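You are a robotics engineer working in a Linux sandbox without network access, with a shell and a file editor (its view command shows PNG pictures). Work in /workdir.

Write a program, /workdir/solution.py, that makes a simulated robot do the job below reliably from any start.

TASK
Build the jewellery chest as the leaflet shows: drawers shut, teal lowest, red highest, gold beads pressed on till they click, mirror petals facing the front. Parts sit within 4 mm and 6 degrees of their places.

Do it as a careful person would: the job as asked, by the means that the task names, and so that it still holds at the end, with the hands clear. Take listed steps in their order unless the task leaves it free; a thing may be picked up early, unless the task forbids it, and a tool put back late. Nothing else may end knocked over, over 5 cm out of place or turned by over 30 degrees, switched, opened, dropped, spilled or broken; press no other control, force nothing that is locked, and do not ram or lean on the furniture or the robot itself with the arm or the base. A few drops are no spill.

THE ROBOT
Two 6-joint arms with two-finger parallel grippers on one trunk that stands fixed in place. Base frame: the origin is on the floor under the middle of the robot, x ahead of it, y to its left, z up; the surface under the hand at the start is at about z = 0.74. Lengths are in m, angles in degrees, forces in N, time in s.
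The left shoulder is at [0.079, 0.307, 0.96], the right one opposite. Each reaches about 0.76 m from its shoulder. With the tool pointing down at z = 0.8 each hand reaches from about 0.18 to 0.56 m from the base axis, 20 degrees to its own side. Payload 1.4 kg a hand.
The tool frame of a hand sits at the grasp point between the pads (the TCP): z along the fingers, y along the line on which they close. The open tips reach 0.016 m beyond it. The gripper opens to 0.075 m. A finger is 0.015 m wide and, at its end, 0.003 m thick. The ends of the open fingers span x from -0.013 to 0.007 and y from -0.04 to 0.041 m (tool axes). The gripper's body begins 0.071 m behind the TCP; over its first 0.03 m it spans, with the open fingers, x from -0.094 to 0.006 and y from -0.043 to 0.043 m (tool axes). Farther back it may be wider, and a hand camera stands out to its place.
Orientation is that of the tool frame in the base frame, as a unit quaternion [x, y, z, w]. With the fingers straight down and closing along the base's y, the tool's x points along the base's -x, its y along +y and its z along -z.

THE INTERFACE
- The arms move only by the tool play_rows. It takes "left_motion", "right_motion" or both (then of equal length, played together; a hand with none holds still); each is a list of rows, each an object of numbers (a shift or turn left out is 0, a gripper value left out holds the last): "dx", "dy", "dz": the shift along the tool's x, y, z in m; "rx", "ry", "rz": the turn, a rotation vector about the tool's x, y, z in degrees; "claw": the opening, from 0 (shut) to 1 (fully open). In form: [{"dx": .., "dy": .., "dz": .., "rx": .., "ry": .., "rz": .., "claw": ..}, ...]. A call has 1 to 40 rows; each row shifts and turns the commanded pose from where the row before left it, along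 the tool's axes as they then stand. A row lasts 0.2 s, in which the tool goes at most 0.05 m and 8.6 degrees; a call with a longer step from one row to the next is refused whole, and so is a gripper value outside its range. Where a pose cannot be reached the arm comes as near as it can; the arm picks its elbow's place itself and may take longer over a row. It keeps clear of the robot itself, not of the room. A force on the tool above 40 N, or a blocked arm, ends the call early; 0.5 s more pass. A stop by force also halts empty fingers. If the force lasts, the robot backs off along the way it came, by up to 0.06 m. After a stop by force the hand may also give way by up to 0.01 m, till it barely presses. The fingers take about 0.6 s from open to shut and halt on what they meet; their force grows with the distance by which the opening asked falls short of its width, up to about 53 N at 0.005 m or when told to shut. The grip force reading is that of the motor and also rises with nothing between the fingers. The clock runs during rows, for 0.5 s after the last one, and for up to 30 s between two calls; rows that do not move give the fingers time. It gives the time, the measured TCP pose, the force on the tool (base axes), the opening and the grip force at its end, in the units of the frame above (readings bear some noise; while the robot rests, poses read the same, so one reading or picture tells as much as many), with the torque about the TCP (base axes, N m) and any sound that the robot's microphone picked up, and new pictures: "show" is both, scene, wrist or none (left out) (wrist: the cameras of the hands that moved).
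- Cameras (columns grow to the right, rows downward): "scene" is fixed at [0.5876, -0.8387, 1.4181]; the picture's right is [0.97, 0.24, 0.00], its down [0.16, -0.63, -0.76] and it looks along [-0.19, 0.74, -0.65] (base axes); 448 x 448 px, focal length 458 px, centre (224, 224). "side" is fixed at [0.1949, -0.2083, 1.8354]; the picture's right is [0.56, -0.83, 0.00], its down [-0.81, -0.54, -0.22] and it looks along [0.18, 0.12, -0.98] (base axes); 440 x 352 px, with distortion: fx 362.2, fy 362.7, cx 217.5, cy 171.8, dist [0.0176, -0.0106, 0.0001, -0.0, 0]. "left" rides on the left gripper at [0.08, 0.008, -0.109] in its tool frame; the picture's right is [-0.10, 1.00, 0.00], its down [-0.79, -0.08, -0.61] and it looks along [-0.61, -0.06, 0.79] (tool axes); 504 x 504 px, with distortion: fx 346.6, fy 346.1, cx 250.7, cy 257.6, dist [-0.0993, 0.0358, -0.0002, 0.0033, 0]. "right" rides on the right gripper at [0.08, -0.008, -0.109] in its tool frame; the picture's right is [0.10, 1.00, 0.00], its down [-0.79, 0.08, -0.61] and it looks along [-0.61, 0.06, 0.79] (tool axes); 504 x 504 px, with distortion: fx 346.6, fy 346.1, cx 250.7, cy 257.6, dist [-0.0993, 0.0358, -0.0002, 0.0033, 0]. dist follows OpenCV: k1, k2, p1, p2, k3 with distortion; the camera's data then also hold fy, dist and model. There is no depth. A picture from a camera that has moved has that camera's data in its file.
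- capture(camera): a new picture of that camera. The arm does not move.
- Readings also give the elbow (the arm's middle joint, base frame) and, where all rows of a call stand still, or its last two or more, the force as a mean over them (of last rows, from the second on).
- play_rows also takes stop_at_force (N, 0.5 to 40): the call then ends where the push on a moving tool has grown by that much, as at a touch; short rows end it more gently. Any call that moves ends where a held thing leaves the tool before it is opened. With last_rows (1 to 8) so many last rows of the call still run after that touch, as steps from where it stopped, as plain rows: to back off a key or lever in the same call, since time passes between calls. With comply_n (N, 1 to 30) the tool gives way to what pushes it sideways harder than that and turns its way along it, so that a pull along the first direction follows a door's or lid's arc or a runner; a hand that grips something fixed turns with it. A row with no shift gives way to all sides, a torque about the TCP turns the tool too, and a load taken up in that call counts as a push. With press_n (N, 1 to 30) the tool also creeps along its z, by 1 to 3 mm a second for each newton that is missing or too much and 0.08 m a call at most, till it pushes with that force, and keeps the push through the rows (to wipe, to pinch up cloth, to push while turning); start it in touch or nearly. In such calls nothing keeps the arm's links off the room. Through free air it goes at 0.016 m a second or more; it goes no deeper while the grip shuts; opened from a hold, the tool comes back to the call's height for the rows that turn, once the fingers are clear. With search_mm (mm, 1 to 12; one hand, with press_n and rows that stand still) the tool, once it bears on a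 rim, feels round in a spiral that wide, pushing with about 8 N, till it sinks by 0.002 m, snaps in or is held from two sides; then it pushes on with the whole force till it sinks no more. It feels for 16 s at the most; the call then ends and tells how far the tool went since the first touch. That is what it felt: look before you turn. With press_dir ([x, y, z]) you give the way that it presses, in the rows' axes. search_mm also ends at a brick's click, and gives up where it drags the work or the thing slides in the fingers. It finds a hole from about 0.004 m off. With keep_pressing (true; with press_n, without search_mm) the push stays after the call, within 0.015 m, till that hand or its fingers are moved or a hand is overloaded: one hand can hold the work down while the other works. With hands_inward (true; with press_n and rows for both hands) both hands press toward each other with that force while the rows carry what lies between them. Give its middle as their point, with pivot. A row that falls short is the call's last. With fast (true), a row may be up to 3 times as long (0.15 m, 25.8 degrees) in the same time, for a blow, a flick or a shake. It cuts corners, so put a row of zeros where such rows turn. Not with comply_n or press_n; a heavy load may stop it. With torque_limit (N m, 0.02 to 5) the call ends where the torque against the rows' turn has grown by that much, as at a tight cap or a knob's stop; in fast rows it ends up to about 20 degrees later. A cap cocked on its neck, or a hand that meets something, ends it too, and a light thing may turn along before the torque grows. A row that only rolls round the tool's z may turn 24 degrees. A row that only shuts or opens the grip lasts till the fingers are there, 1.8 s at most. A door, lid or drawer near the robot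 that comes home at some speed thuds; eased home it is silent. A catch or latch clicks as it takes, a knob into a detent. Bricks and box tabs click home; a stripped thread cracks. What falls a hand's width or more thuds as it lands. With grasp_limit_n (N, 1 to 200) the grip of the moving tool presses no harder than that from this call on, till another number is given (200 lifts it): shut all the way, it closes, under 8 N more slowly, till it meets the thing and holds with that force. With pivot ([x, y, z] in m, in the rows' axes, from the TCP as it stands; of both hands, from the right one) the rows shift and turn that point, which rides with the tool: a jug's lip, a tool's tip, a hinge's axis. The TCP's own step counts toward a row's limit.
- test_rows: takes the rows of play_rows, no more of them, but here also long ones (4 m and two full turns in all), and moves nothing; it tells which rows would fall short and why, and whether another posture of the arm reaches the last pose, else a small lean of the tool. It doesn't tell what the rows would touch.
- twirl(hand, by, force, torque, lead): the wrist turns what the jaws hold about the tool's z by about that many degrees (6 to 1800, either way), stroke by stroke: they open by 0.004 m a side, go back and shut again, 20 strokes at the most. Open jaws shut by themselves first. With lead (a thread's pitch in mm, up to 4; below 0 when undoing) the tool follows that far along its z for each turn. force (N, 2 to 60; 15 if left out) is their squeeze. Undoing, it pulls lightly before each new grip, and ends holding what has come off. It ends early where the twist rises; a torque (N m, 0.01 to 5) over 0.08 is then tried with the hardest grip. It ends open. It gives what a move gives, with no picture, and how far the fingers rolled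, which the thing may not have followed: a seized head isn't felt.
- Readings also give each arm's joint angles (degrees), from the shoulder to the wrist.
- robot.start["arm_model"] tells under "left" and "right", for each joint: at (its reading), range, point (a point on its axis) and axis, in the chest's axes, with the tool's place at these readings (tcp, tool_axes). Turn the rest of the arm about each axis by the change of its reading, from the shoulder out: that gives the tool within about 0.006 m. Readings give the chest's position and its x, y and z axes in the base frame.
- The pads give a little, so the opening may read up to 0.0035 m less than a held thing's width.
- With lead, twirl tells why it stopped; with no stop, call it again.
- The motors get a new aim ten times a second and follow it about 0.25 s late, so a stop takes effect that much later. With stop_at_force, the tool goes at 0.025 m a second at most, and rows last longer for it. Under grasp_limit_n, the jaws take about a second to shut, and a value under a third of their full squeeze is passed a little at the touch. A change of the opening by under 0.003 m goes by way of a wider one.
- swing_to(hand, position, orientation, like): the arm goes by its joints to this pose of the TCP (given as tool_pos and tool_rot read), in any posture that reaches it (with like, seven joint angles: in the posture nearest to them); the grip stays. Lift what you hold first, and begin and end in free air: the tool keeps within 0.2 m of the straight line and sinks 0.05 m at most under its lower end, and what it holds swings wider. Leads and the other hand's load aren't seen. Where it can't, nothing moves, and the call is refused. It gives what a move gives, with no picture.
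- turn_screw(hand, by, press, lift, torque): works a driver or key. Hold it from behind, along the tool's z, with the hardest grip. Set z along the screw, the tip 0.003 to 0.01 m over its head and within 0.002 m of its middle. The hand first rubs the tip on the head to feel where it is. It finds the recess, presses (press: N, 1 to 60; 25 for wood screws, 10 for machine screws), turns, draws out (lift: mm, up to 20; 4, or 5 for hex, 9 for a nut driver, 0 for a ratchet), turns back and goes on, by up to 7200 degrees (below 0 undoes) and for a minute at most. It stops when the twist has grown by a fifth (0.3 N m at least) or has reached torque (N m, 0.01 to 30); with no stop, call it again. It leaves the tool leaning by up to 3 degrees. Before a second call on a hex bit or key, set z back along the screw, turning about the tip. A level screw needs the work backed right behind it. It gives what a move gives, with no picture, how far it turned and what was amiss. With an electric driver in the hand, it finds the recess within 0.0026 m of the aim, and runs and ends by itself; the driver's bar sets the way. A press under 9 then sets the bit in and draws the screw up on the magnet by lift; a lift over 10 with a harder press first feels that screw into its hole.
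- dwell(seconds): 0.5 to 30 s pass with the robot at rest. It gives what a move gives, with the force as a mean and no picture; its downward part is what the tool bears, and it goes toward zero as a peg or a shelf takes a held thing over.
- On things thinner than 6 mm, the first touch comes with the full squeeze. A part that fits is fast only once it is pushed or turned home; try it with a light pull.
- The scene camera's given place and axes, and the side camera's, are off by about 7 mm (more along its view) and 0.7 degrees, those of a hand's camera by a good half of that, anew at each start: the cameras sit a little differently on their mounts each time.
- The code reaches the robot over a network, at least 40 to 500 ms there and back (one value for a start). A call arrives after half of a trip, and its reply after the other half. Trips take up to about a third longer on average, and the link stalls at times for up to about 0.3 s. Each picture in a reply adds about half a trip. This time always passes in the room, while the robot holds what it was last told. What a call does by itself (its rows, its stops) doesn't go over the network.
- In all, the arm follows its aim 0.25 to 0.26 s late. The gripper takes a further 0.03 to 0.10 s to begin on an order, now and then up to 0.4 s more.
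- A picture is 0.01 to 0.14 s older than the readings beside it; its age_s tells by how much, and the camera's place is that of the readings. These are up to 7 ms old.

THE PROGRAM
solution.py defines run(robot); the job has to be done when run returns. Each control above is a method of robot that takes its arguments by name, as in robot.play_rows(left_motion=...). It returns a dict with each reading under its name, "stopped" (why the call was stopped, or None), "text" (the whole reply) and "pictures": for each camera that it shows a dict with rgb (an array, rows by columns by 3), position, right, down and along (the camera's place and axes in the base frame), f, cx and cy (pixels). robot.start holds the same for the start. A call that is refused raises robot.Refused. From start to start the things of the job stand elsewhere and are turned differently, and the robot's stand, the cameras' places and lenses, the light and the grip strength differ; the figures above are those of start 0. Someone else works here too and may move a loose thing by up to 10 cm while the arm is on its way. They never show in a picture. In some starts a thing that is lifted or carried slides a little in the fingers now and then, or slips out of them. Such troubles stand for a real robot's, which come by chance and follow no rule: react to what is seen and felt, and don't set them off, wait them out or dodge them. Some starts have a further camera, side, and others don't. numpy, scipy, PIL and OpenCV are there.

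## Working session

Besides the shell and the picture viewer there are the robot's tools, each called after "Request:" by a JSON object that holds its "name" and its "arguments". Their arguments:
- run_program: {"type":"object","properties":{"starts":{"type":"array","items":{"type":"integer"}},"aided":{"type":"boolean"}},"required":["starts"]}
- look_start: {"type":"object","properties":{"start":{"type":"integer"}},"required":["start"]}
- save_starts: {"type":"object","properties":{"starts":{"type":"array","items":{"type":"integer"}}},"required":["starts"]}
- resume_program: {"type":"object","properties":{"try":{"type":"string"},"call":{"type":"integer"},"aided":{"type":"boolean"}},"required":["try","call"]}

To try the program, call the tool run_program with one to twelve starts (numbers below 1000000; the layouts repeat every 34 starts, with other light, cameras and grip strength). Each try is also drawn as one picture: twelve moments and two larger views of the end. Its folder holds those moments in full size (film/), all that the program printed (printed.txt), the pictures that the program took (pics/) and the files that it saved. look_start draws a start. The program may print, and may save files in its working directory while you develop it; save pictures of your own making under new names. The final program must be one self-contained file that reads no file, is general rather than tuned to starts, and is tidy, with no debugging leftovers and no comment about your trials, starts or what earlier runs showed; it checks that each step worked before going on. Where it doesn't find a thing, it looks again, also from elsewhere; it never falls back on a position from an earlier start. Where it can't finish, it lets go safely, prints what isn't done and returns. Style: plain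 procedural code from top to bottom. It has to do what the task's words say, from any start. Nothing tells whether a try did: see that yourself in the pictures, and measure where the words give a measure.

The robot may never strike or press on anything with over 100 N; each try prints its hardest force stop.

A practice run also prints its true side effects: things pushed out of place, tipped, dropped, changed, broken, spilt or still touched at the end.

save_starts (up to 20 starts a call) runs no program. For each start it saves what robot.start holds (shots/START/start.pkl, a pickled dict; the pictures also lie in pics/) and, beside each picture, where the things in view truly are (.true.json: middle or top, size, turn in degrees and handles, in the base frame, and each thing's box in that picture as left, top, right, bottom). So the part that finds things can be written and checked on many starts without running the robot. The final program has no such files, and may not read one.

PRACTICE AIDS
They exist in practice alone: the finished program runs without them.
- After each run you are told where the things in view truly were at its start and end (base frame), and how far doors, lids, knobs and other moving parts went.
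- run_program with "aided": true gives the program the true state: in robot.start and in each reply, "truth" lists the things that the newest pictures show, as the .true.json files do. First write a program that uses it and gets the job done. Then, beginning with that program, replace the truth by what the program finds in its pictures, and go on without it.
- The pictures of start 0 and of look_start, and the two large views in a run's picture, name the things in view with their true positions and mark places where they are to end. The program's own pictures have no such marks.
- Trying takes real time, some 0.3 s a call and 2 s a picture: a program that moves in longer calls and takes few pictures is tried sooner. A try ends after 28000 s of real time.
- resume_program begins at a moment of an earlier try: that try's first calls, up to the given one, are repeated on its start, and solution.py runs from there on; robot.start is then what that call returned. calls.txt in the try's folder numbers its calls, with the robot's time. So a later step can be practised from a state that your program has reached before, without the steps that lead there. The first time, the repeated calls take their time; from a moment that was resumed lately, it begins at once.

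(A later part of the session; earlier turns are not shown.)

```bash
cd /workdir && cat src/e_parts.py; cat mk.py; cat sm lg; cat tmp/devlog.py; cat tmp/sub.py
```

```text
# ---------------------------------------------------------------- the kit and the hands

def jig_shape():
    arms = (((53, 64), (41, 70)), ((35, 53), (59, 70)))
    return new_shape([("card", box(a * np.array(x), b * np.array(y), (0, 10))) for x, y in arms for a in (-1, 1) for b in (-1, 1)]
                     + [("card", box((2, 52), (122, 264), (0, 17))), ("card", box((-129, -97), (122, 264), (0, 13)))])


def plinth_shape():
    slots = [((-13.5, 16.5), (41.35, 46.65)), ((-13.5, 16.5), (-46.65, -41.35)), ((34.35, 39.65), (-15, 15))]
    return new_shape([("marble", box((-52, 52), (-58, 58), (0, 22)))], [("slot", box(x, y, (21.95, 22.05))) for x, y in slots])


def tab(half, root, tip):
    """A tab that tapers on all sides towards its tip."""
    return "card", np.vstack([box((-half, half), (-2.4, 2.4), (root, tip + 3 * np.sign(root - tip))),
                              box((1.7 - half, half - 1.7), (-0.5, 0.5), (tip,))])


def panel_shape(half, runners):
    pieces = [("faced", box((-half, half), (-2.5, 2.5), (0, 108.5))), tab(14.5, 0, -15), tab(14.5, 108.5, 115.5)]
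    return new_shape(pieces + [("card", box((-31, 31), (-9.5, -2.5), (z - 4, z))) for z in runners])


def top_shape():
    return new_shape([("marble", box((-47, 47), (-55, 55), (0, 11))), ("gold", box((9, 27), (-50, 50), (11, 22)))],
                     [("slot", box((15.25, 20.75), (y - 6.5, y + 6.5), (21.95, 22.05))) for y in (-36.5, 0, 36.5)])


def drawer_shape(colour):
    sides = [np.array([[x, side * y, z] for x, y in ((0, 37), (0, 40), (63, 40), (66.5, 37.5), (66.5, 37)) for z in (0.5, 30.5)])
             for side in (-1, 1)]
    peg = apply(pose((-5, 0, 16.5), turn(-Y * 90)), lathed([(3, 0), (3, 8), (2, 9.5)], 8))
    return new_shape([(colour, box((-5, 0), (-45, 45), (0, 33))), ("card", box((63.5, 66.5), (-37, 37), (0.5, 30.5))),
                      ("card", box((0, 63.5), (-37, 37), (0.5, 3.5))), ("card", peg)] + [("card", side) for side in sides])


def petal_shape(scale):
    outline = scale * np.array([(10, 0), (15, 2.5), (18.5, 6.5), (20.5, 12.5), (21.3, 20), (20.5, 31.5), (18, 41.5),
                                (13.5, 51.5), (7, 61.5), (0.3, 69)])
    return new_shape([("faced", plate(outline, (-3, 2.5))), tab(6, 0, -10.5)])


def finger_pieces(side, gap=0):
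    """From sections of (height, far side, thickness); the side towards the camera is straight."""
    sections = [np.array([[x, side * (y + gap / 2), z] for x in (far, 6.3) for y in (0, thick)])
                for z, far, thick in ((16, -5, 1.6), (-3, -20, 5), (-23, -36, 11), (-42, -58, 20), (-60, -88, 23))]
    return [("hand", np.vstack(pair)) for pair in zip(sections[:-1], sections[1:])]


SHAPES = {
    "jig": jig_shape(), "plinth": plinth_shape(), "side": panel_shape(38, (36, 72)), "back": panel_shape(40.5, ()),
    "top": top_shape(), "teal": drawer_shape("teal"), "purple": drawer_shape("purple"), "red": drawer_shape("red"),
    "bead": new_shape([("gold", lathed([(5.8, -7.5), (8.2, -4.5), (9.25, -1.5), (9.25, 1.5), (8.2, 4.5), (5.8, 7.5)]))], step=1.2),
    "tall": petal_shape(1.0), "short": petal_shape(0.66),
}
FINGERS = {side: new_shape(finger_pieces(side), step=3.5) for side in (-1, 1)}
PALM = new_shape([("hand", box((-94, 8), (-44, 44), (-82, -60))), ("hand", box((-78, -10), (-33, 33), (-200, -82)))], step=7)
MOUNT = new_shape([("hand", box((-10, 76), (-13, 13), (-124, -112))), ("hand", box((76, 104), (-20, 20), (-130, -101)))], step=6)

FOREARM = new_shape([("hand", np.vstack([box((-35, 30), (-36, 36), (-35, 75)), box((215, 280), (-36, 36), (25, 95))]))], step=9)
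WRIST = new_shape([("hand", box((0, 108), (-36, 36), (-35, 92)))], step=8)
TRUNK = new_shape([("hand", box((-200, 100), (-425, 425), (-175, -100))), ("hand", box((-200, 0), (-130, 130), (-300, 800)))]
                  + [("hand", box((-90, 90), (y - 90, y + 90), (-100, 30))) for y in (-300, 300)], step=100)
TABLE = new_shape([("card", box((-230, 500), (-700, 700), (-60, 0))),
                   ("card", np.vstack([box((122, 390), (-340, 340), (0,)), box((240, 330), (-340, 340), (262,))]))], step=100)

# Where the kit is laid out: kind, place and turn.  Each part is looked for before it is touched.
LAYOUT = {
    "jig": ("jig", (0, 0, 0), 0), "plinth": ("plinth", (0, 0, 0), 0),
    "first side panel": ("side", (27, 135, 17.5), 0), "second side panel": ("side", (27, 193, 17.5), 0),
    "back panel": ("back", (27, 251, 17.5), 0),
    "tall petal": ("tall", (-113, 135, 13), 0), "first short petal": ("short", (-113, 193, 13), 0),
    "second short petal": ("short", (-113, 251, 13), 0),
    "teal drawer": ("teal", (-128, -165, 0), 0), "purple drawer": ("purple", (2, -165, 0), 0), "red drawer": ("red", (2, -295, 0), 0),
}
# The parts that lie about freely, and where the search for them begins.
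STREWN = {"top": ("top", (-60, 370, 0), 0), "first bead": ("bead", (-108, -265, 7.5), 0),
          "second bead": ("bead", (-108, -315, 7.5), 0), "third bead": ("bead", (-108, -365, 7.5), 0)}
"""mk.py [--from RUN job] [--stop job] [extra files]: builds a dev solution; prints the call to resume from"""
import sys,glob,pickle,base64,zlib
a=sys.argv[1:]; tail=''
src=''.join(open(f).read() for f in sorted(glob.glob('/workdir/src/*.py')))+'\n\n'+open('/workdir/tmp/devlog.py').read()
while a:
    if a[0]=='--from':
        d=glob.glob(f'/workdir/runs/{a[1]}*')[0]; C=pickle.load(open(d+'/check.pkl','rb')); n=[k for k in C if k.startswith(a[2])][0]; t,state=C[n]
        tail+='RESUME=%r\n'%base64.b64encode(zlib.compress(pickle.dumps((n,state))))
        calls=[l.split() for l in open(d+'/calls.txt') if l.strip()]
        print(d,t,[c for c in calls if abs(float(c[1])-t)<0.06]); a=a[3:]
    elif a[0]=='--stop': tail+='STOP=[k for k in leaflet() if k.startswith(%r)][0]\n'%a[1]; a=a[2:]
    else: src+='\n\n'+open(a[0]).read(); a=a[1:]
src+='\n'+tail; compile(src,'solution.py','exec'); open('/workdir/solution.py','w').write(src)
#!/bin/bash
# sm RUN : per-job times and mishaps
for d in /workdir/runs/$1*; do echo "## $(basename $d)"; python3 - $d <<'PY'
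import sys,re
L=open(sys.argv[1]+'/log.txt').read().split('\n'); out=[]; cur=None
for l in L:
    p=l.split()
    if len(p)<2: continue
    if p[1]=='=====':
        cur=[' '.join(p[2:])[:9].replace(' ','_'),int(p[0]),{}]; out.append(cur)
    elif cur:
        k=None
        if p[1]=='<': k='!'+p[2]
        elif p[1]=='travel': k='!travel'
        elif p[1]=='>' and p[2] in('take_aim','rub','press','find','set_down','hand_over','steady'): k=p[2][:4]
        elif p[1]=='stroke' and 'tip' in l: k='pk'
        elif p[1]=='!!': k='snap' if 'snap' in l else 'SHORT' if 'short by' in l else 'THUD' if 'thud' in l else 'STOP'
        if k: cur[2][k]=cur[2].get(k,0)+1
    t=p[0]
for c,n in zip(out,out[1:]+[[0,int(t)]]):
    d={k:v for k,v in c[2].items() if not(k in('take','pk','snap') and v==1)}
    print(' %s:%d%s'%(c[0],n[1]-c[1],'('+' '.join(k+(str(v) if v>1 else '') for k,v in d.items())+')' if d else ''),end='')
print()
PY
done
#!/bin/bash
# lg RUN [from-pattern] : compact log (free strokes hidden)
f=$(ls /workdir/runs/$1*/log.txt | head -1)
awk -v p="${2:-.}" '$0~p{on=1} on' $f | grep -v 'stroke . \[[^t]*$' | grep -v '> grip\|> let_go' | cut -c1-${W:-130} | head -${3:-70}
import pickle, traceback, time, base64, zlib
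np.set_printoptions(suppress=True,precision=2,linewidth=200)
VIEWS=[]; DEPTH=[0]; W=[None]
LOG=open('log.txt','w')
def P(*a): print(' '*DEPTH[0]+'%.0f'%(W[0]['reply']['t'] if W[0] else 0),*a,file=LOG,flush=True)
def said(world):
    r=world['reply']; return [l for l in r['text'].split('\n') if l and not l.startswith(('left_','right_','t:','chest','left joints','right joints','truth'))]
def show_truth(world,*keys):
    for t in world['reply'].get('truth',[]):
        if any(k in t['name'] for k in keys): print('   truth',t['name'],t['centre'],t['size'],t['yaw'],t['tilt'],t['foot_top_z'])
def brief(x):
    if isinstance(x,np.ndarray) and x.shape==(4,4): return 'T'+brief(np.r_[x[:3,3],turn_of(x)])
    if isinstance(x,np.ndarray) and x.shape==(6,6): return 'sd'+brief(np.sqrt(np.abs(np.diag(x))))
    if isinstance(x,np.ndarray): return str(x.round(1).tolist()).replace(', ',' ').replace('-0.0','0').replace('.0','') if x.size<8 else 'arr'
    if isinstance(x,(float,np.floating)): return '%.2f'%x
    if isinstance(x,(str,int,bool,np.bool_)) or x is None: return str(x)
    if isinstance(x,tuple): return '('+','.join(map(brief,x))+')'
    return '.'
def traced(name,enter=True):
    f=globals()[name]
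    def g(*a,**k):
        if enter: P('>',name,*[brief(x) for x in a if brief(x)!='.'])
        DEPTH[0]+=1; t=time.process_time()
        try: r=f(*a,**k)
        finally: DEPTH[0]-=1
        t=time.process_time()-t
        if not enter or r is False: P('<',name,*([] if enter else [x for x in a if isinstance(x,str)]),brief(r),'cpu %.1f'%t if t>3 else '')
        return r
    globals()[name]=g
_look=look
def look(world,hand,*a,**k):
    v=_look(world,hand,*a,**k); arm=world['arms'][hand]
    VIEWS.append({**{k:v[k] for k in('rgb','pose','lens','dist','camera','placed','doubt','hand')},'ground':world.get(hand+' ground'),'state':state_of(world),'t':world['reply']['t'],'truth':world['reply'].get('truth')})
    VIEWS[-1]['hand']=[T for _,T in v['hand']]; v['no']=len(VIEWS)-1
    P(f'look#{len(VIEWS)-1}',hand[0],'' if v['placed'] else 'UNPLACED',brief(v.get('miss')))
    return v
_fit=fit_bodies
def fit_bodies(sights,bodies,doubt):
    r=_fit(sights,bodies,doubt); kind=lambda sh:([k for k,s in SHAPES.items() if s is sh]+['?'])[0]
    P('fit',*[v.get('no') for v,_ in sights],kind(bodies[0][0]),brief(difference(r[0],bodies[0][1])),'%.2f'%r[1])
    for view,_ in sights:
        if 'no' in view: VIEWS[view['no']].setdefault('fits',[]).append((view['pose'],[(kind(sh),r[0]@inverse(bodies[0][1])@T) for sh,T in bodies]))
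    return r
_note=note
def note(world,reply):
    W[0]=world; r=_note(world,reply); s=[l for l in said(world) if not l.startswith(('Moved','ok','done'))]
    if reply.get('stopped') or any(k in reply.get('text','') for k in ('click','thud','short by','sound','heard','left the')): P('!!',reply.get('stopped'),s,*([brief(a['q']) for a in world['arms'].values()] if 'short by' in reply['text'] else []))
    return r
_stroke=stroke
def stroke(world,hand,T,way,back,beyond=0.0):
    r=_stroke(world,hand,T,way,back,beyond); n,job=CUR; Tn=tool_at(world['arms'][hand])
    tip=apply(Tn@inverse(T),job['mouth'])-job['mouth'] if beyond else None
    P('stroke',hand[0],brief(difference(Tn,T)),'' if r else 'FAILED',*(['tip',brief(tip)] if beyond else [])); return r
_claw=set_claw
def set_claw(world,hand,gap):
    _claw(world,hand,gap); P('claw',hand,brief(float(gap)),'->',brief(world['arms'][hand]['gap']))
_plan=plan
def plan(world,name,*a):
    t=time.process_time(); st=_plan(world,name,*a)
    P('plan',name,'%.1fs'%(time.process_time()-t),st and [(s['hand'],*s['grasp'][:3,3].round().astype(int).tolist(),*s['grasp'][:3,2].round(1).tolist(),int(s['width'])) for s in st]); return st
_shove=shove
def shove(world,hand,way,distance,most):
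    global play
    old=play; arm=world['arms'][hand]; T0=tool_at(arm)
    def play(w,h,aims,*a,**k):
        r=old(w,h,aims,*a,**k); P('  push',brief(difference(tool_at(arm),T0)),'lead',brief(difference(tool_at(arm,arm['aim']-arm['bias']),tool_at(arm))),'F',w['reply'][h+'_contact_force']); return r
    P('shove',brief(float(distance)))
    try: return _shove(world,hand,way,distance,most)
    finally: play=old
def state_of(world):
    return pickle.loads(pickle.dumps({**{k:v for k,v in world.items() if k not in('robot','reply','parts') and 'grasps' not in k},'parts':{n:{k:v for k,v in p.items() if k!='shape'} for n,p in world['parts'].items()}}))
_peck=peck
def peck(world,name,job,*a):
    r=_peck(world,name,job,*a); P('pecked',brief(difference(pose_of(world,name),a[0]))); return r
def restore(robot,state):
    w={'chance':np.random.default_rng(0),**state,'robot':robot}; w['parts']={n:dict(p,shape=SHAPES[p['kind']]) for n,p in state['parts'].items()}; note(w,robot.start); return w
for _n in ('find','pick','hand_over','put','take_aim','peck','grip','let_go','press','seat','rub','drive','set_down','steady'): traced(_n)
for _n in ('travel',): 
    _tr=travel
    def travel(*a,**k):
        r=_tr(*a,**k)
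        if not r: P('travel FAILED',a[1])
        return r
_insp=inspect
def inspect(world,name,job,goal):
    r=_insp(world,name,job,goal); P('inspect',brief(r),brief(difference(world['parts'][name]['pose'],goal))); return r
CHECK={}; CUR=[None,None]
_mount=mount
def mount(world,name,job):
    CHECK[name]=(world['reply']['t'],state_of(world)); P('=====',name)
    CUR[:]=name,job
    if name==globals().get('STOP'): return False
    r=_mount(world,name,job)
    if not r and ('bead' in name or 'petal' in name):
        print('Not done:',name)
        if world['parts'][name]['holder']: set_down(world,name)
        return True
    return r
_run=run
def run(robot):
    try:
        if 'RESUME' in globals():
            first,state=pickle.loads(zlib.decompress(base64.b64decode(RESUME))); world=restore(robot,state)
            jobs=leaflet(); names=list(jobs)
            if state.get('resync'):
                for h in HANDS: resync(world,h)
            for name in names[names.index(first):]:
                if not mount(world,name,jobs[name]): print('Not done:',name); break
            for hand in HANDS: park(world,hand)
        else: _run(robot)
    except Exception: print(traceback.format_exc()[-450:])
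    pickle.dump(VIEWS,open('views.pkl','wb')); pickle.dump(CHECK,open('check.pkl','wb'))
TRIES=4
def sub(p,*pairs):
    p='/workdir/'+p; s=open(p).read()
    for a,b in zip(pairs[::2],pairs[1::2]):
        assert a in s,(p,a); s=s.replace(a,b)
    open(p,'w').write(s)
def swap(p,name,new):
    "replaces a top-level function"
    import re
    p='/workdir/'+p; s=open(p).read(); i=s.index('def '+name+'('); m=re.search(r'\n\n\n(?=\S)',s[i:]); j=i+m.start()+1 if m else len(s)
    open(p,'w').write(s[:i]+new.strip('\n')+'\n'+s[j:])
```

```bash
cd /workdir && ./sm 035; W=150 ./lg 035_start103 "===== purple" 110
```

```text
## 035_start103
 first_sid:72 second_si:96(hand pk2 rub2) back_pane:167(hand2 pk4 rub4) top:177(!pick find hand3) teal_draw:158(hand !travel !put pres) purple_dr:376(take2 pk2 pres2 SHORT !press !seat2 find2 !find)
## 035_start109
 first_sid:52 second_si:100(hand rub) back_pane:80(pk2 rub2) top:102(hand) teal_draw:113(pres) purple_dr:104(rub pres) red_drawe:91(pres) first_bea:55 second_be:87(stea) third_bea:84(stea) first_sho:62 second_sh:55 tall_peta:60
## 035_start40
 first_sid:53 second_si:122(hand take2 rub) back_pane:71(rub) top:169(hand3) teal_draw:172(hand SHORT !travel !put pres) purple_dr:103(pres) red_drawe:110(pres) first_bea:61 second_be:162(stea2 pres) third_bea:99(stea) first_sho:58 second_sh:55 tall_peta:76(pk3 rub2)
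## 035_start44
 first_sid:52 second_si:107(hand rub) back_pane:134(hand2 rub) top:113(hand SHORT2 !travel2 rub) teal_draw:103(pres) purple_dr:100(pres) red_drawe:87(pres) first_bea:47 second_be:106(stea) third_bea:96(stea) first_sho:133(hand2) second_sh:61 tall_peta:67
740 ===== purple drawer
740 plan purple drawer 1.2s [('right', 13, -38, 33, 0.8, 0.0, -0.6, 3)]
740 > pick purple drawer
 752 look#50 r  [-1.5 1.1 -0.8 0 -0.2 -0.1]
 752 fit 50 purple [0.8 0.3 0.1 -0.1 1.1 0.6] 0.89
  756 claw right 0.00 -> 1.80
758 > put purple drawer T[-36.5 0 58 0 0 0]
 774 > take_aim purple drawer T[-36.5 0 58 0 0 0]
  774 look#51 r  [-1.9 0.8 -0.7 0.1 0.1 0.2]
  774 fit 51 plinth [0 -0.8 -0.1 0 0 -0.3] 0.89
  781 look#52 l  [1.6 1.1 0.3 0 0.1 0.1]
  781 fit 52 plinth [1.3 0.4 0.1 0 0 0.3] 0.81
  781 fit 51 52 purple [-2.9 -0.1 -0.2 0.2 -1.5 0.6] 0.74
 784 > peck purple drawer T[-36.5 0 58 0 0 0] arr
  787 stroke r [12.8 -0.6 0.3 0.1 0.2 0]  tip [12.7 -0.6 0.2]
  787 pecked [-53.8 -0.5 1.1 0.1 0.2 0]
 787 > drive purple drawer T[-36.5 0 58 0 0 0]
  787 shove 18.82
  788   push [4.6 0 -0.1 0 -0.1 -0.2] lead [4.3 2.4 1.3 0.4 -0.3 0.5] F [-1.1, 0.3, 0.4]
  789   push [8.8 -0.6 -0.6 0.1 0.1 0.2] lead [4.8 3 1.8 0.3 -0.4 0.2] F [-0.2, 0.9, -0.5]
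  790   push [13.7 -0.4 -0.2 0.2 0 0.2] lead [4 3 1.5 0.1 -0.4 0.1] F [-1.3, -1.7, 0.6]
  790   push [19.8 0.3 0.3 0.2 -0.2 0.2] lead [2.9 2.4 1.1 0 -0.2 0] F [-2.5, 0.2, 0.3]
  794 claw right 23.80 -> 24.10
796 > seat purple drawer T[-36.5 0 58 0 0 0]
 796 look#53 l  [1.2 1.3 0.1 -0.1 0.1 0.1]
 796 fit 53 plinth [1.2 0.5 0.2 0 0 0.1] 0.79
 796 fit 53 purple [-0.2 0.2 -4.4 0.7 -5.7 -0.9] 0.75
 796 inspect 36.20 [-36.2 0.2 -4.4 0.7 -5.7 -0.9]
 796 > press purple drawer
  822 !! None ["left hand out of reach, approached as far as the arm can: row 2 (row 2: the arm would meet the robot's body; short by 0.003 m and 0.0 
 822 < press False 
822 < seat False cpu 4.0
822 > find purple drawer
 836 look#54 r  [0.1 -0.2 0.6 -0.1 0 0]
 836 fit 54 purple [1 -1.4 -0.2 -0.9 -0.3 0.1] 0.85
836 plan purple drawer 1.1s [('left', 13, -38, 33, 0.8, 0.0, -0.6, 3)]
836 > pick purple drawer
 854 look#55 l  [-1.1 -1.4 0.3 0 0.1 0]
 854 fit 55 purple [0.7 0.1 -0.5 0.2 1.2 0.3] 0.74
  863 claw left 0.00 -> 2.00
866 > put purple drawer T[-36.5 0 58 0 0 0]
 888 > take_aim purple drawer T[-36.5 0 58 0 0 0]
  888 look#56 l  [-1.3 -1 -0.6 0 -0.1 -0.1]
  888 fit 56 plinth [-0.3 -0.7 0 0 0 -0.1] 0.88
  895 look#57 r  [0.9 -0.6 0.5 -0.1 0 -0.1]
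  895 fit 57 plinth [0.4 -0.4 0 0 0 -0.2] 0.93
  895 fit 56 57 purple [-5.9 0.3 0.5 0 -0.1 0.2] 0.77
 907 > peck purple drawer T[-36.5 0 58 0 0 0] arr
  909 stroke l [12.9 -0.2 -0.3 0 0.5 0.1]  tip [12.6 -0.1 -0.7]
  909 pecked [-54 -0.3 0.5 0 0.5 0.1]
 909 > drive purple drawer T[-36.5 0 58 0 0 0]
  909 shove 18.99
  910   push [2.9 0.1 0.2 -0.1 0 0] lead [4.8 -2.9 -1.3 -0.4 0 -0.2] F [-0.4, 1.5, 0.6]
  911   push [6.6 1 0.1 -0.1 0 0] lead [3.9 -3.8 -1.4 -0.3 -0.1 -0.2] F [-1.3, 0.2, 1.0]
  912   push [10.1 1.1 -0.3 -0.1 0 0] lead [4.2 -4.2 -1.1 -0.3 -0.1 -0.2] F [-0.9, -0.1, -0.7]
  913   push [13.7 1.1 -0.6 -0.2 0 0.1] lead [4.1 -4.5 -0.8 -0.2 0 -0.3] F [-0.5, 3.2, 0.0]
  914   push [17.2 -1.1 0 0 0 0.1] lead [4.1 -2.8 -1.2 -0.2 0 -0.4] F [-1.9, 3.3, -1.2]
  915   push [18.9 -1.3 -0.2 0.3 0.1 -0.1] lead [6 -2.1 -1 -0.6 -0.1 -0.2] F [-3.0, 1.7, 0.6]
  916   push [20.3 -1.5 0.6 0.7 0.5 -0.4] lead [9.8 -1.3 -1.8 -1.1 -0.6 0.1] F [-3.2, 3.4, 1.4]
  919 claw left 24.00 -> 24.20
921 > seat purple drawer T[-36.5 0 58 0 0 0]
 931 look#58 l  [0.7 1.4 0.5 0.2 0.1 0.1]
 931 fit 58 plinth [0.4 0.6 0.1 0 0 0.2] 0.76
 931 fit 58 purple [1.8 0.3 -6.5 0.1 -7.7 -0.2] 0.64
 939 look#59 r  [-0.4 -0.9 -0.6 0 -0.2 0]
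 939 fit 59 plinth [0.6 -0.7 0.1 0 0 -0.1] 0.87
 939 fit 59 purple [0.6 -0.2 -4.7 0.3 -7.1 -0.1] 0.77
 939 inspect 38.64 [-38.6 -0.2 -4.7 0.3 -7.1 -0.1]
 939 > press purple drawer
  954 look#60 l  [-1.3 -1 -0.6 0 0.1 -0.1]
  960 shove 46.64
  961   push [1.4 -1.1 -0.4 0.1 0.2 -0.4] lead [4.9 0.7 -2.6 0.6 0 0.1] F [-1.4, 1.5, 1.2]
  962   push [1.9 -2.1 -2.1 0.2 0.4 -1.1] lead [9.3 2.4 -0.8 0.5 -0.3 1] F [-3.3, 2.9, 2.7]
  963   push [2.9 -2.3 -2.2 0.2 0.5 -1.1] lead [10.3 3.4 0.1 0.4 -0.6 1.4] F [-3.7, 0.7, 1.8]
  964   push [3.1 -2.3 -1.9 0.2 0.5 -1.1] lead [11 4.4 0.6 0.3 -0.8 1.9] F [-4.1, 1.0, 1.7]
 979 look#61 l  [0.9 1 0.6 0 0 0.1]
 979 fit 61 plinth [0.7 0.2 0.1 -0.1 0 0.3] 0.80
 979 fit 61 purple [5.4 -0.1 0.2 0 0.6 0] 0.25
 986 look#62 r  [-0.6 -0.7 -0.5 0 -0.1 -0.1]
 986 fit 62 plinth [0.7 -0.5 0.1 0 0 0.3] 0.81
 986 fit 62 purple [6.6 0 0.3 -0.6 0.6 0.5] 0.32
 986 inspect None [-1 0 0 0 0 0]
986 < seat False cpu 17.7
986 > find purple drawer
 996 look#63 r  [-0.2 0.8 0.3 0 0.1 0.2]
 996 fit 63 purple [3.8 -2.3 0.2 0 0.3 0.1] 0.32
 1006 look#64 l  [1 0.8 1 0 0 0.2]
 1006 fit 64 purple [-0.6 -0.5 0 0.1 -0.1 0.7] 0.22
 1016 look#65 r  [-0.2 0.4 -0.1 -0.1 0 0]
 1016 fit 65 purple [3.1 -2.1 0.4 0.1 0.2 1.6] 0.30
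 1022 look#66 r  [-0.5 1.4 -0.3 0.1 -0.3 0.3]
 1022 fit 66 purple [4.8 -1.7 0.9 0.2 1.6 -0.2] 0.40
 1028 look#67 r  [-0.2 -0.3 0 0 0 0.1]
 1028 fit 67 purple [0 0 0 0 0 0] 0.00
 1037 look#68 l  [1.2 0.9 0.5 0 0 0]
 1037 fit 68 purple [3.1 -0.4 0.2 0 0.4 -0.2] 0.23
 1046 look#69 r  [-0.8 0.5 -0.1 0 -0.1 -0.2]
 1046 fit 69 purple [2.8 0.9 0.5 0 0 -0.2] 0.54
 1054 look#70 l  [0 0.4 -0.4 0 0 0.1]
 1054 fit 70 purple [3.4 0.1 0.5 -1 0.1 1.9] 0.36
 1062 look#71 r  [-0.3 0.5 -0.3 0 0 -0.2]
 1062 fit 71 purple [0 0 0 0 0 0] 0.00
 1069 look#72 l  [-0.3 0.6 0.3 0 -0.1 0.1]
 1069 fit 72 purple [0 0 0 0 0 0] 0.00
 1069 fit 72 purple [0.7 0.5 0.2 0.5 0 -1.4] 0.00
 1077 look#73 r  [-0.6 1.9 -0.7 -0.1 0 0.2]
 1077 fit 73 purple [0 0 0 0 0 0] 0.00
 1086 look#74 l  [-1 0.3 -0.6 0.1 -0.1 0.1]
 1086 fit 74 purple [0 0 0 0 0 0] 0.00
 1093 look#75 r  [0.1 2.5 -0.3 -0.1 0.1 0.2]
```

```bash
cd /workdir && for s in 109 40 44; do echo "## $s"; W=140 ./lg 035_start$s "===== purple" 60 | awk '/===== red/{exit} {print}' | grep 'plan\|inspect\|push\|shove' ; done; cat tmp/plans.py; cat tmp/blind.py
```

```text
## 109
508 plan purple drawer 1.5s [('right', -21, 0, 23, 0.6, 0.0, -0.8, 6)]
  560 shove 14.01
  561   push [4.3 -1.2 -0.7 -0.2 0 0.2] lead [1.1 0.7 -1.2 -0.1 0.6 0.1] F [-1.6, -1.3, 0.6]
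  562   push [8.7 -1.2 -0.6 -0.3 0.2 0.1] lead [1 1.2 -1.1 0.1 0.4 0.1] F [-1.5, -1.1, 0.8]
  563   push [12.1 -0.6 -0.2 -0.4 0.2 0.1] lead [2 1 -1.4 0.3 0.4 0.1] F [-1.2, -0.9, 0.3]
  564   push [16 -0.9 -0.4 -0.3 0.3 -0.1] lead [1.5 1.5 -1.1 0.3 0.2 0.3] F [-1.5, 0.0, -1.0]
 575 inspect 32.51 [-32.5 -0.3 -2.1 0.3 -3.1 0.5]
  593 shove 40.51
  594   push [4.7 -0.6 1.1 0 -0.1 0] lead [3.1 -2 -1.3 -0.3 0 -0.3] F [0.0, 0.0, 0.7]
  595   push [9.8 -0.4 -0.7 0 -0.1 -0.2] lead [2.7 -1.8 0 -0.3 0 -0.1] F [-1.2, 1.2, 0.7]
  596   push [15.5 2.1 -0.6 0 0 0] lead [2 -4.1 0.1 -0.3 -0.1 -0.2] F [-0.5, 1.2, 0.2]
  596   push [21.8 0.3 0.5 -0.2 -0.1 0] lead [1.5 -3 -0.7 -0.1 0 -0.2] F [-1.1, 0.6, -0.5]
  597   push [28 0.4 0.6 -0.2 -0.1 0] lead [1.6 -3.1 -1.1 0 0 -0.3] F [-0.5, 0.2, 0.2]
  598   push [33.9 -1.4 1.7 -0.4 -0.2 0.1] lead [1.8 -1.4 -2.4 0.3 0.2 -0.3] F [-1.3, 1.5, 0.0]
  599   push [37.2 -1.3 1.3 0.2 -0.2 -0.1] lead [4.5 -0.8 -2.7 -0.1 0.3 -0.1] F [-6.1, 3.8, 3.6]
  600   push [37.9 -1.3 1.7 0.6 -0.3 -0.1] lead [7 -0.3 -3.7 -0.6 0.4 -0.1] F [-5.4, 2.1, 3.1]
  600   push [40.6 -1.9 4.2 0.7 -0.6 -0.1] lead [8.5 1 -6.9 -1 0.8 0] F [-5.7, 1.0, 3.6]
 612 inspect 0.68 [-0.7 0 0.4 -0.1 1.5 -0.6]
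## 40
658 plan purple drawer 1.2s [('right', 13, -38, 33, 0.8, 0.0, -0.6, 3)]
  702 shove 17.05
  703   push [4.9 -0.1 -1.2 0 -0.2 0.2] lead [4.4 1.8 2.7 0.2 -0.4 0.1] F [-0.6, -0.3, 0.8]
  704   push [9.7 0 -0.6 0.1 -0.4 0.3] lead [4.5 1.6 2.5 0.1 0 0] F [-1.8, 0.7, -0.2]
  705   push [15.3 0 -0.6 0 -0.1 0.1] lead [3.6 1.6 2.7 0.1 -0.2 0] F [-1.8, 0.0, 0.6]
  706   push [19.8 0 -1.5 0 0.4 0.1] lead [1.2 -0.1 0.6 -0.3 0.5 0] F [-3.0, -0.1, 1.0]
 711 inspect 32.27 [-32.3 0.2 -3.9 1.1 -5 0.3]
  737 shove 40.27
  738   push [4.7 -0.7 0.2 -0.1 0 -0.2] lead [2.6 -2 -1.3 -0.3 0 0] F [-1.5, -1.7, -0.2]
  739   push [9.2 0.1 -1.2 -0.1 0 -0.1] lead [2.8 -2.4 -0.1 -0.2 0 -0.1] F [-2.0, 1.0, 0.3]
  740   push [14.2 0.2 0 -0.2 0.1 0] lead [2.2 -2.5 -0.9 -0.1 -0.1 -0.1] F [-0.6, 2.8, -0.3]
  740   push [19.5 0.6 -0.1 -0.1 0.1 0.1] lead [2 -2.9 -0.8 -0.2 -0.1 -0.2] F [-1.1, 0.0, 0.0]
  741   push [25.2 -0.4 0 -0.2 0.1 0] lead [1.6 -2.1 -0.8 0 -0.2 -0.2] F [-0.5, 0.7, 0.4]
  742   push [31.6 -0.3 0.9 -0.2 0 0.1] lead [1 -1.9 -1.8 0.1 -0.1 -0.3] F [-1.2, 1.4, 0.1]
  743   push [36.5 -0.2 -0.2 0.1 -0.1 0.1] lead [2.4 -1.8 -1.1 -0.1 0 -0.3] F [-0.7, -1.0, 0.1]
  744   push [38.7 -0.6 0 0.7 -0.3 -0.2] lead [5.2 -1.2 -1.3 -0.8 0.2 -0.1] F [-2.5, -1.0, -0.3]
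  744   push [38.8 -0.6 -0.4 0.8 -0.1 -0.4] lead [7.3 -0.9 -0.9 -1.2 0.1 0.1] F [-2.9, 1.2, 1.7]
  745   push [40.6 -1.3 1.2 0.7 -0.1 -0.4] lead [9.1 0.1 -2.3 -1.4 0.1 0.4] F [-3.5, -0.9, 0.8]
 761 inspect -0.10 [0.1 -0.3 0.7 -0.1 0.9 0.3]
## 44
576 plan purple drawer 1.4s [('right', -21, 0, 23, 0.6, 0.0, -0.8, 6)]
  626 shove 18.16
  627   push [3.9 -0.1 -0.1 -0.1 0.1 0] lead [1.5 -0.7 -2.2 -0.3 0.5 0.3] F [-2.3, -2.7, 1.1]
  628   push [8 0.3 -0.4 -0.1 0.1 0] lead [1.3 -1.1 -1.9 -0.2 0.5 0.3] F [-2.0, -0.6, 0.7]
  629   push [12.3 0.5 0.2 -0.1 0.1 0] lead [1.1 -1.4 -2.5 -0.2 0.4 0.3] F [-1.6, -0.9, -0.8]
  630   push [16.3 -0.3 0.1 0.1 0 0] lead [1.4 -0.9 -2.5 -0.3 0.5 0.3] F [-0.5, -1.8, 0.1]
  631   push [19.9 -0.3 -0.2 0.1 0 0] lead [1.7 -0.8 -2.3 -0.4 0.5 0.3] F [-2.0, -1.8, -0.5]
 636 inspect 30.75 [-30.7 0.1 -3.2 0.9 -4.2 0.2]
  658 shove 38.75
  659   push [4.5 0.1 0.5 -0.2 0 0] lead [1.8 0 -3.5 0.8 0.4 -0.3] F [-0.8, 0.5, 0.2]
  660   push [9.7 0.2 0.1 -0.2 -0.1 0] lead [1.1 -0.1 -3.4 0.9 0.6 -0.3] F [0.3, -1.6, -0.4]
  661   push [14.5 0.3 -0.2 0.2 -0.1 -0.1] lead [1.5 -0.2 -3.2 0.5 0.6 -0.2] F [-0.2, 0.6, 0.6]
  662   push [19.3 1.1 -0.2 0.2 -0.1 -0.1] lead [1.4 -1.1 -3.2 0.5 0.6 -0.2] F [-1.8, 0.0, 0.8]
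  662   push [25 0.7 0.5 0.1 -0.2 0.1] lead [0.5 -1.1 -3.9 0.5 0.8 -0.4] F [-1.3, 0.8, 0.7]
  663   push [30.5 0.8 0.7 0 -0.3 0.1] lead [0.7 -1.4 -4.3 0.5 0.9 -0.4] F [-1.4, 1.4, 1.0]
  664   push [35.5 -0.3 0.1 0.1 -0.1 0] lead [1.1 -0.5 -4.1 0.4 0.8 -0.3] F [-1.5, -0.7, -0.4]
  665   push [36.9 -0.9 -0.3 0.5 0.4 -0.1] lead [4.7 0.2 -3.8 0 0.4 -0.2] F [-4.4, 2.1, 2.2]
  666   push [40.2 -1.5 2.2 0.6 0.3 -0.2] lead [6.2 1.3 -6.2 -0.3 0.4 -0.1] F [-6.3, 1.1, 4.3]
 676 inspect -0.84 [0.8 0.1 0.7 -0.3 0.6 -0.1]
"plans only, on many layouts"
import sys; A=sys.argv[1:]; sys.argv=['x']; __name__='x'
exec(open('/workdir/tmp/blind.py').read())
J=leaflet(); cache={}
for s in map(int,A):
    w,org=blind_world(s%34,seed=s); w.update(cache); out=[]
    for h in HANDS: a=w['arms'][h]; a['q']=a['aim']=np.array([20 if h=='left' else -20,-15,0,75,0,0.])
    for n,j in J.items():
        r=plan(w,n,j); out.append(''.join(x['hand'][0] if x['width']<25 else x['hand'][0].upper() for x in r) if r else 'FAIL'); w['parts'][n]['pose']=j['goal']
    print(s,org[:2].round(),' '.join(out),flush=True); cache={k:v for k,v in w.items() if 'grasps' in k}
"blind kinematic run: python blind.py start... [-v] [-f job]"
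exec(open('/workdir/dev.py').read())
import time
FRICTION[:]=0
args=sys.argv[1:]; VERB='-v' in args
FROM=args[args.index('-f')+1] if '-f' in args else None
ROWS=[0]; EXPECT=[0]; NOTES=[]; LOOKS=[0]
def play(world,hand,aims,claw=None,**o):
    a=world['arms'][hand]; a['aim']=np.array(aims[-1]); a['q']=a['aim']-a['bias']; ROWS[0]+=len(aims)+3
    if claw is not None: a['gap']=max(claw,EXPECT[0]) if claw==0 else claw
    return True
def resync(w,h): pass
def look(world,hand): LOOKS[0]+=1; return {'placed':True,'camera':hand,'hand':[],'pose':true_camera(world['arms'][hand],world['arms'][hand]['q'])[0]}
def refit(world,view,name,doubt,T=None,**k): return world['parts'][name]['pose'] if T is None else T
def see_held(*a,**k): return np.True_
def anchor(*a): return np.bool_(np.random.rand()<0.7)
def shove(world,hand,way,distance,most):
    a=world['arms'][hand]; held=held_by(world,hand)
    d=min(distance,(JOB['goal']-pose_of(world,held[0]))[:3,3]@way) if held else distance-3
    world['snapped']|=bool(held) and JOB['snaps']
    play(world,hand,[joints_to(a,shifted(tool_at(a),d*way))+a['bias']]); return d
_grip=grip
def grip(world,name,step,opening):
    EXPECT[0]=step['width']-.5
    try: return _grip(world,name,step,opening)
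    finally: EXPECT[0]=0
CPU={}
def wrap(n,bad=lambda r:r is None or r is False):
    f=globals()[n]
    def g(*a,**k):
        t=time.process_time(); r=f(*a,**k); CPU[n]=CPU.get(n,0)+time.process_time()-t
        if bad(r): NOTES.append(n+' FAILED')
        if n=='plan' and r: NOTES.append(' '.join('%s%s'%(s['hand'][0],s['grasp'][:3,3].round().astype(int).tolist()) for s in r).replace(', ',' ')+' %.0fs'%(time.process_time()-t))
        return r
    globals()[n]=g
for n in ('travel','viewpoint','look_aslant','plan','press','pick','hand_over','put','seat','arrive','steady'): wrap(n)
def blind_world(s,seed=0):
    class R: start=load(s)
    w=new_world(R); org=origin(s); rng=np.random.default_rng(s+seed); w['reply']={'text':''}
    for a in w['arms'].values(): a['board']=pose(org); a['stray']=False; a['error'][OFFSET]=rng.normal(size=6)*ERROR_SPREAD[OFFSET]
    beads=[n for n in STREWN if 'bead' in n]; tb=[]
    for t in truth(s):
        c=np.array(t['centre'])*1000-org
        if 'chest top' in t['name']: w['parts']['top']['pose']=part_pose(c*(1,1,0),t['yaw']+90)
        if 'bead' in t['name']: tb.append(c)
    for n,c in zip(beads,sorted(tb,key=lambda c:-c[1])): w['parts'][n]['pose']=part_pose((c[0],c[1],7.5))
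    for p in w['parts'].values(): p['known']=p['sure']=True
    return w,org
TRIES=1; cache={}
if __name__=='__main__':
  for s in [int(a) for a in args if a.isdigit()]:
    w,org=blind_world(s); w.update(cache); CPU.clear(); ROWS[0]=LOOKS[0]=0; out=[]; on=FROM is None
    for h in HANDS: park(w,h)
    for name,JOB in leaflet().items():
        on=on or name.startswith(FROM); NOTES.clear()
        ok=mount(w,name,JOB) if on else True
        if VERB and on or not ok or any('FAILED' in n for n in NOTES): out.append('   %-18s %s %s'%(name,'ok' if ok else 'NOT DONE',' | '.join(NOTES)))
        w['parts'][name].update(pose=JOB['goal'],holder=None)
        if not ok:
            for h in HANDS: a=w['arms'][h]; a['q']=a['aim']=np.array([20 if h=='left' else -20,-15,0,75,0,0.])
    print(s,org.round(),between_arms(w).round(),'robot %.0fs looks %d cpu'%(ROWS[0]*.2,LOOKS[0]),{k:int(CPU[k]) for k in ('travel','viewpoint','plan','steady')}); print('\n'.join(out),flush=True)
    cache={k:v for k,v in w.items() if 'grasps' in k}
```

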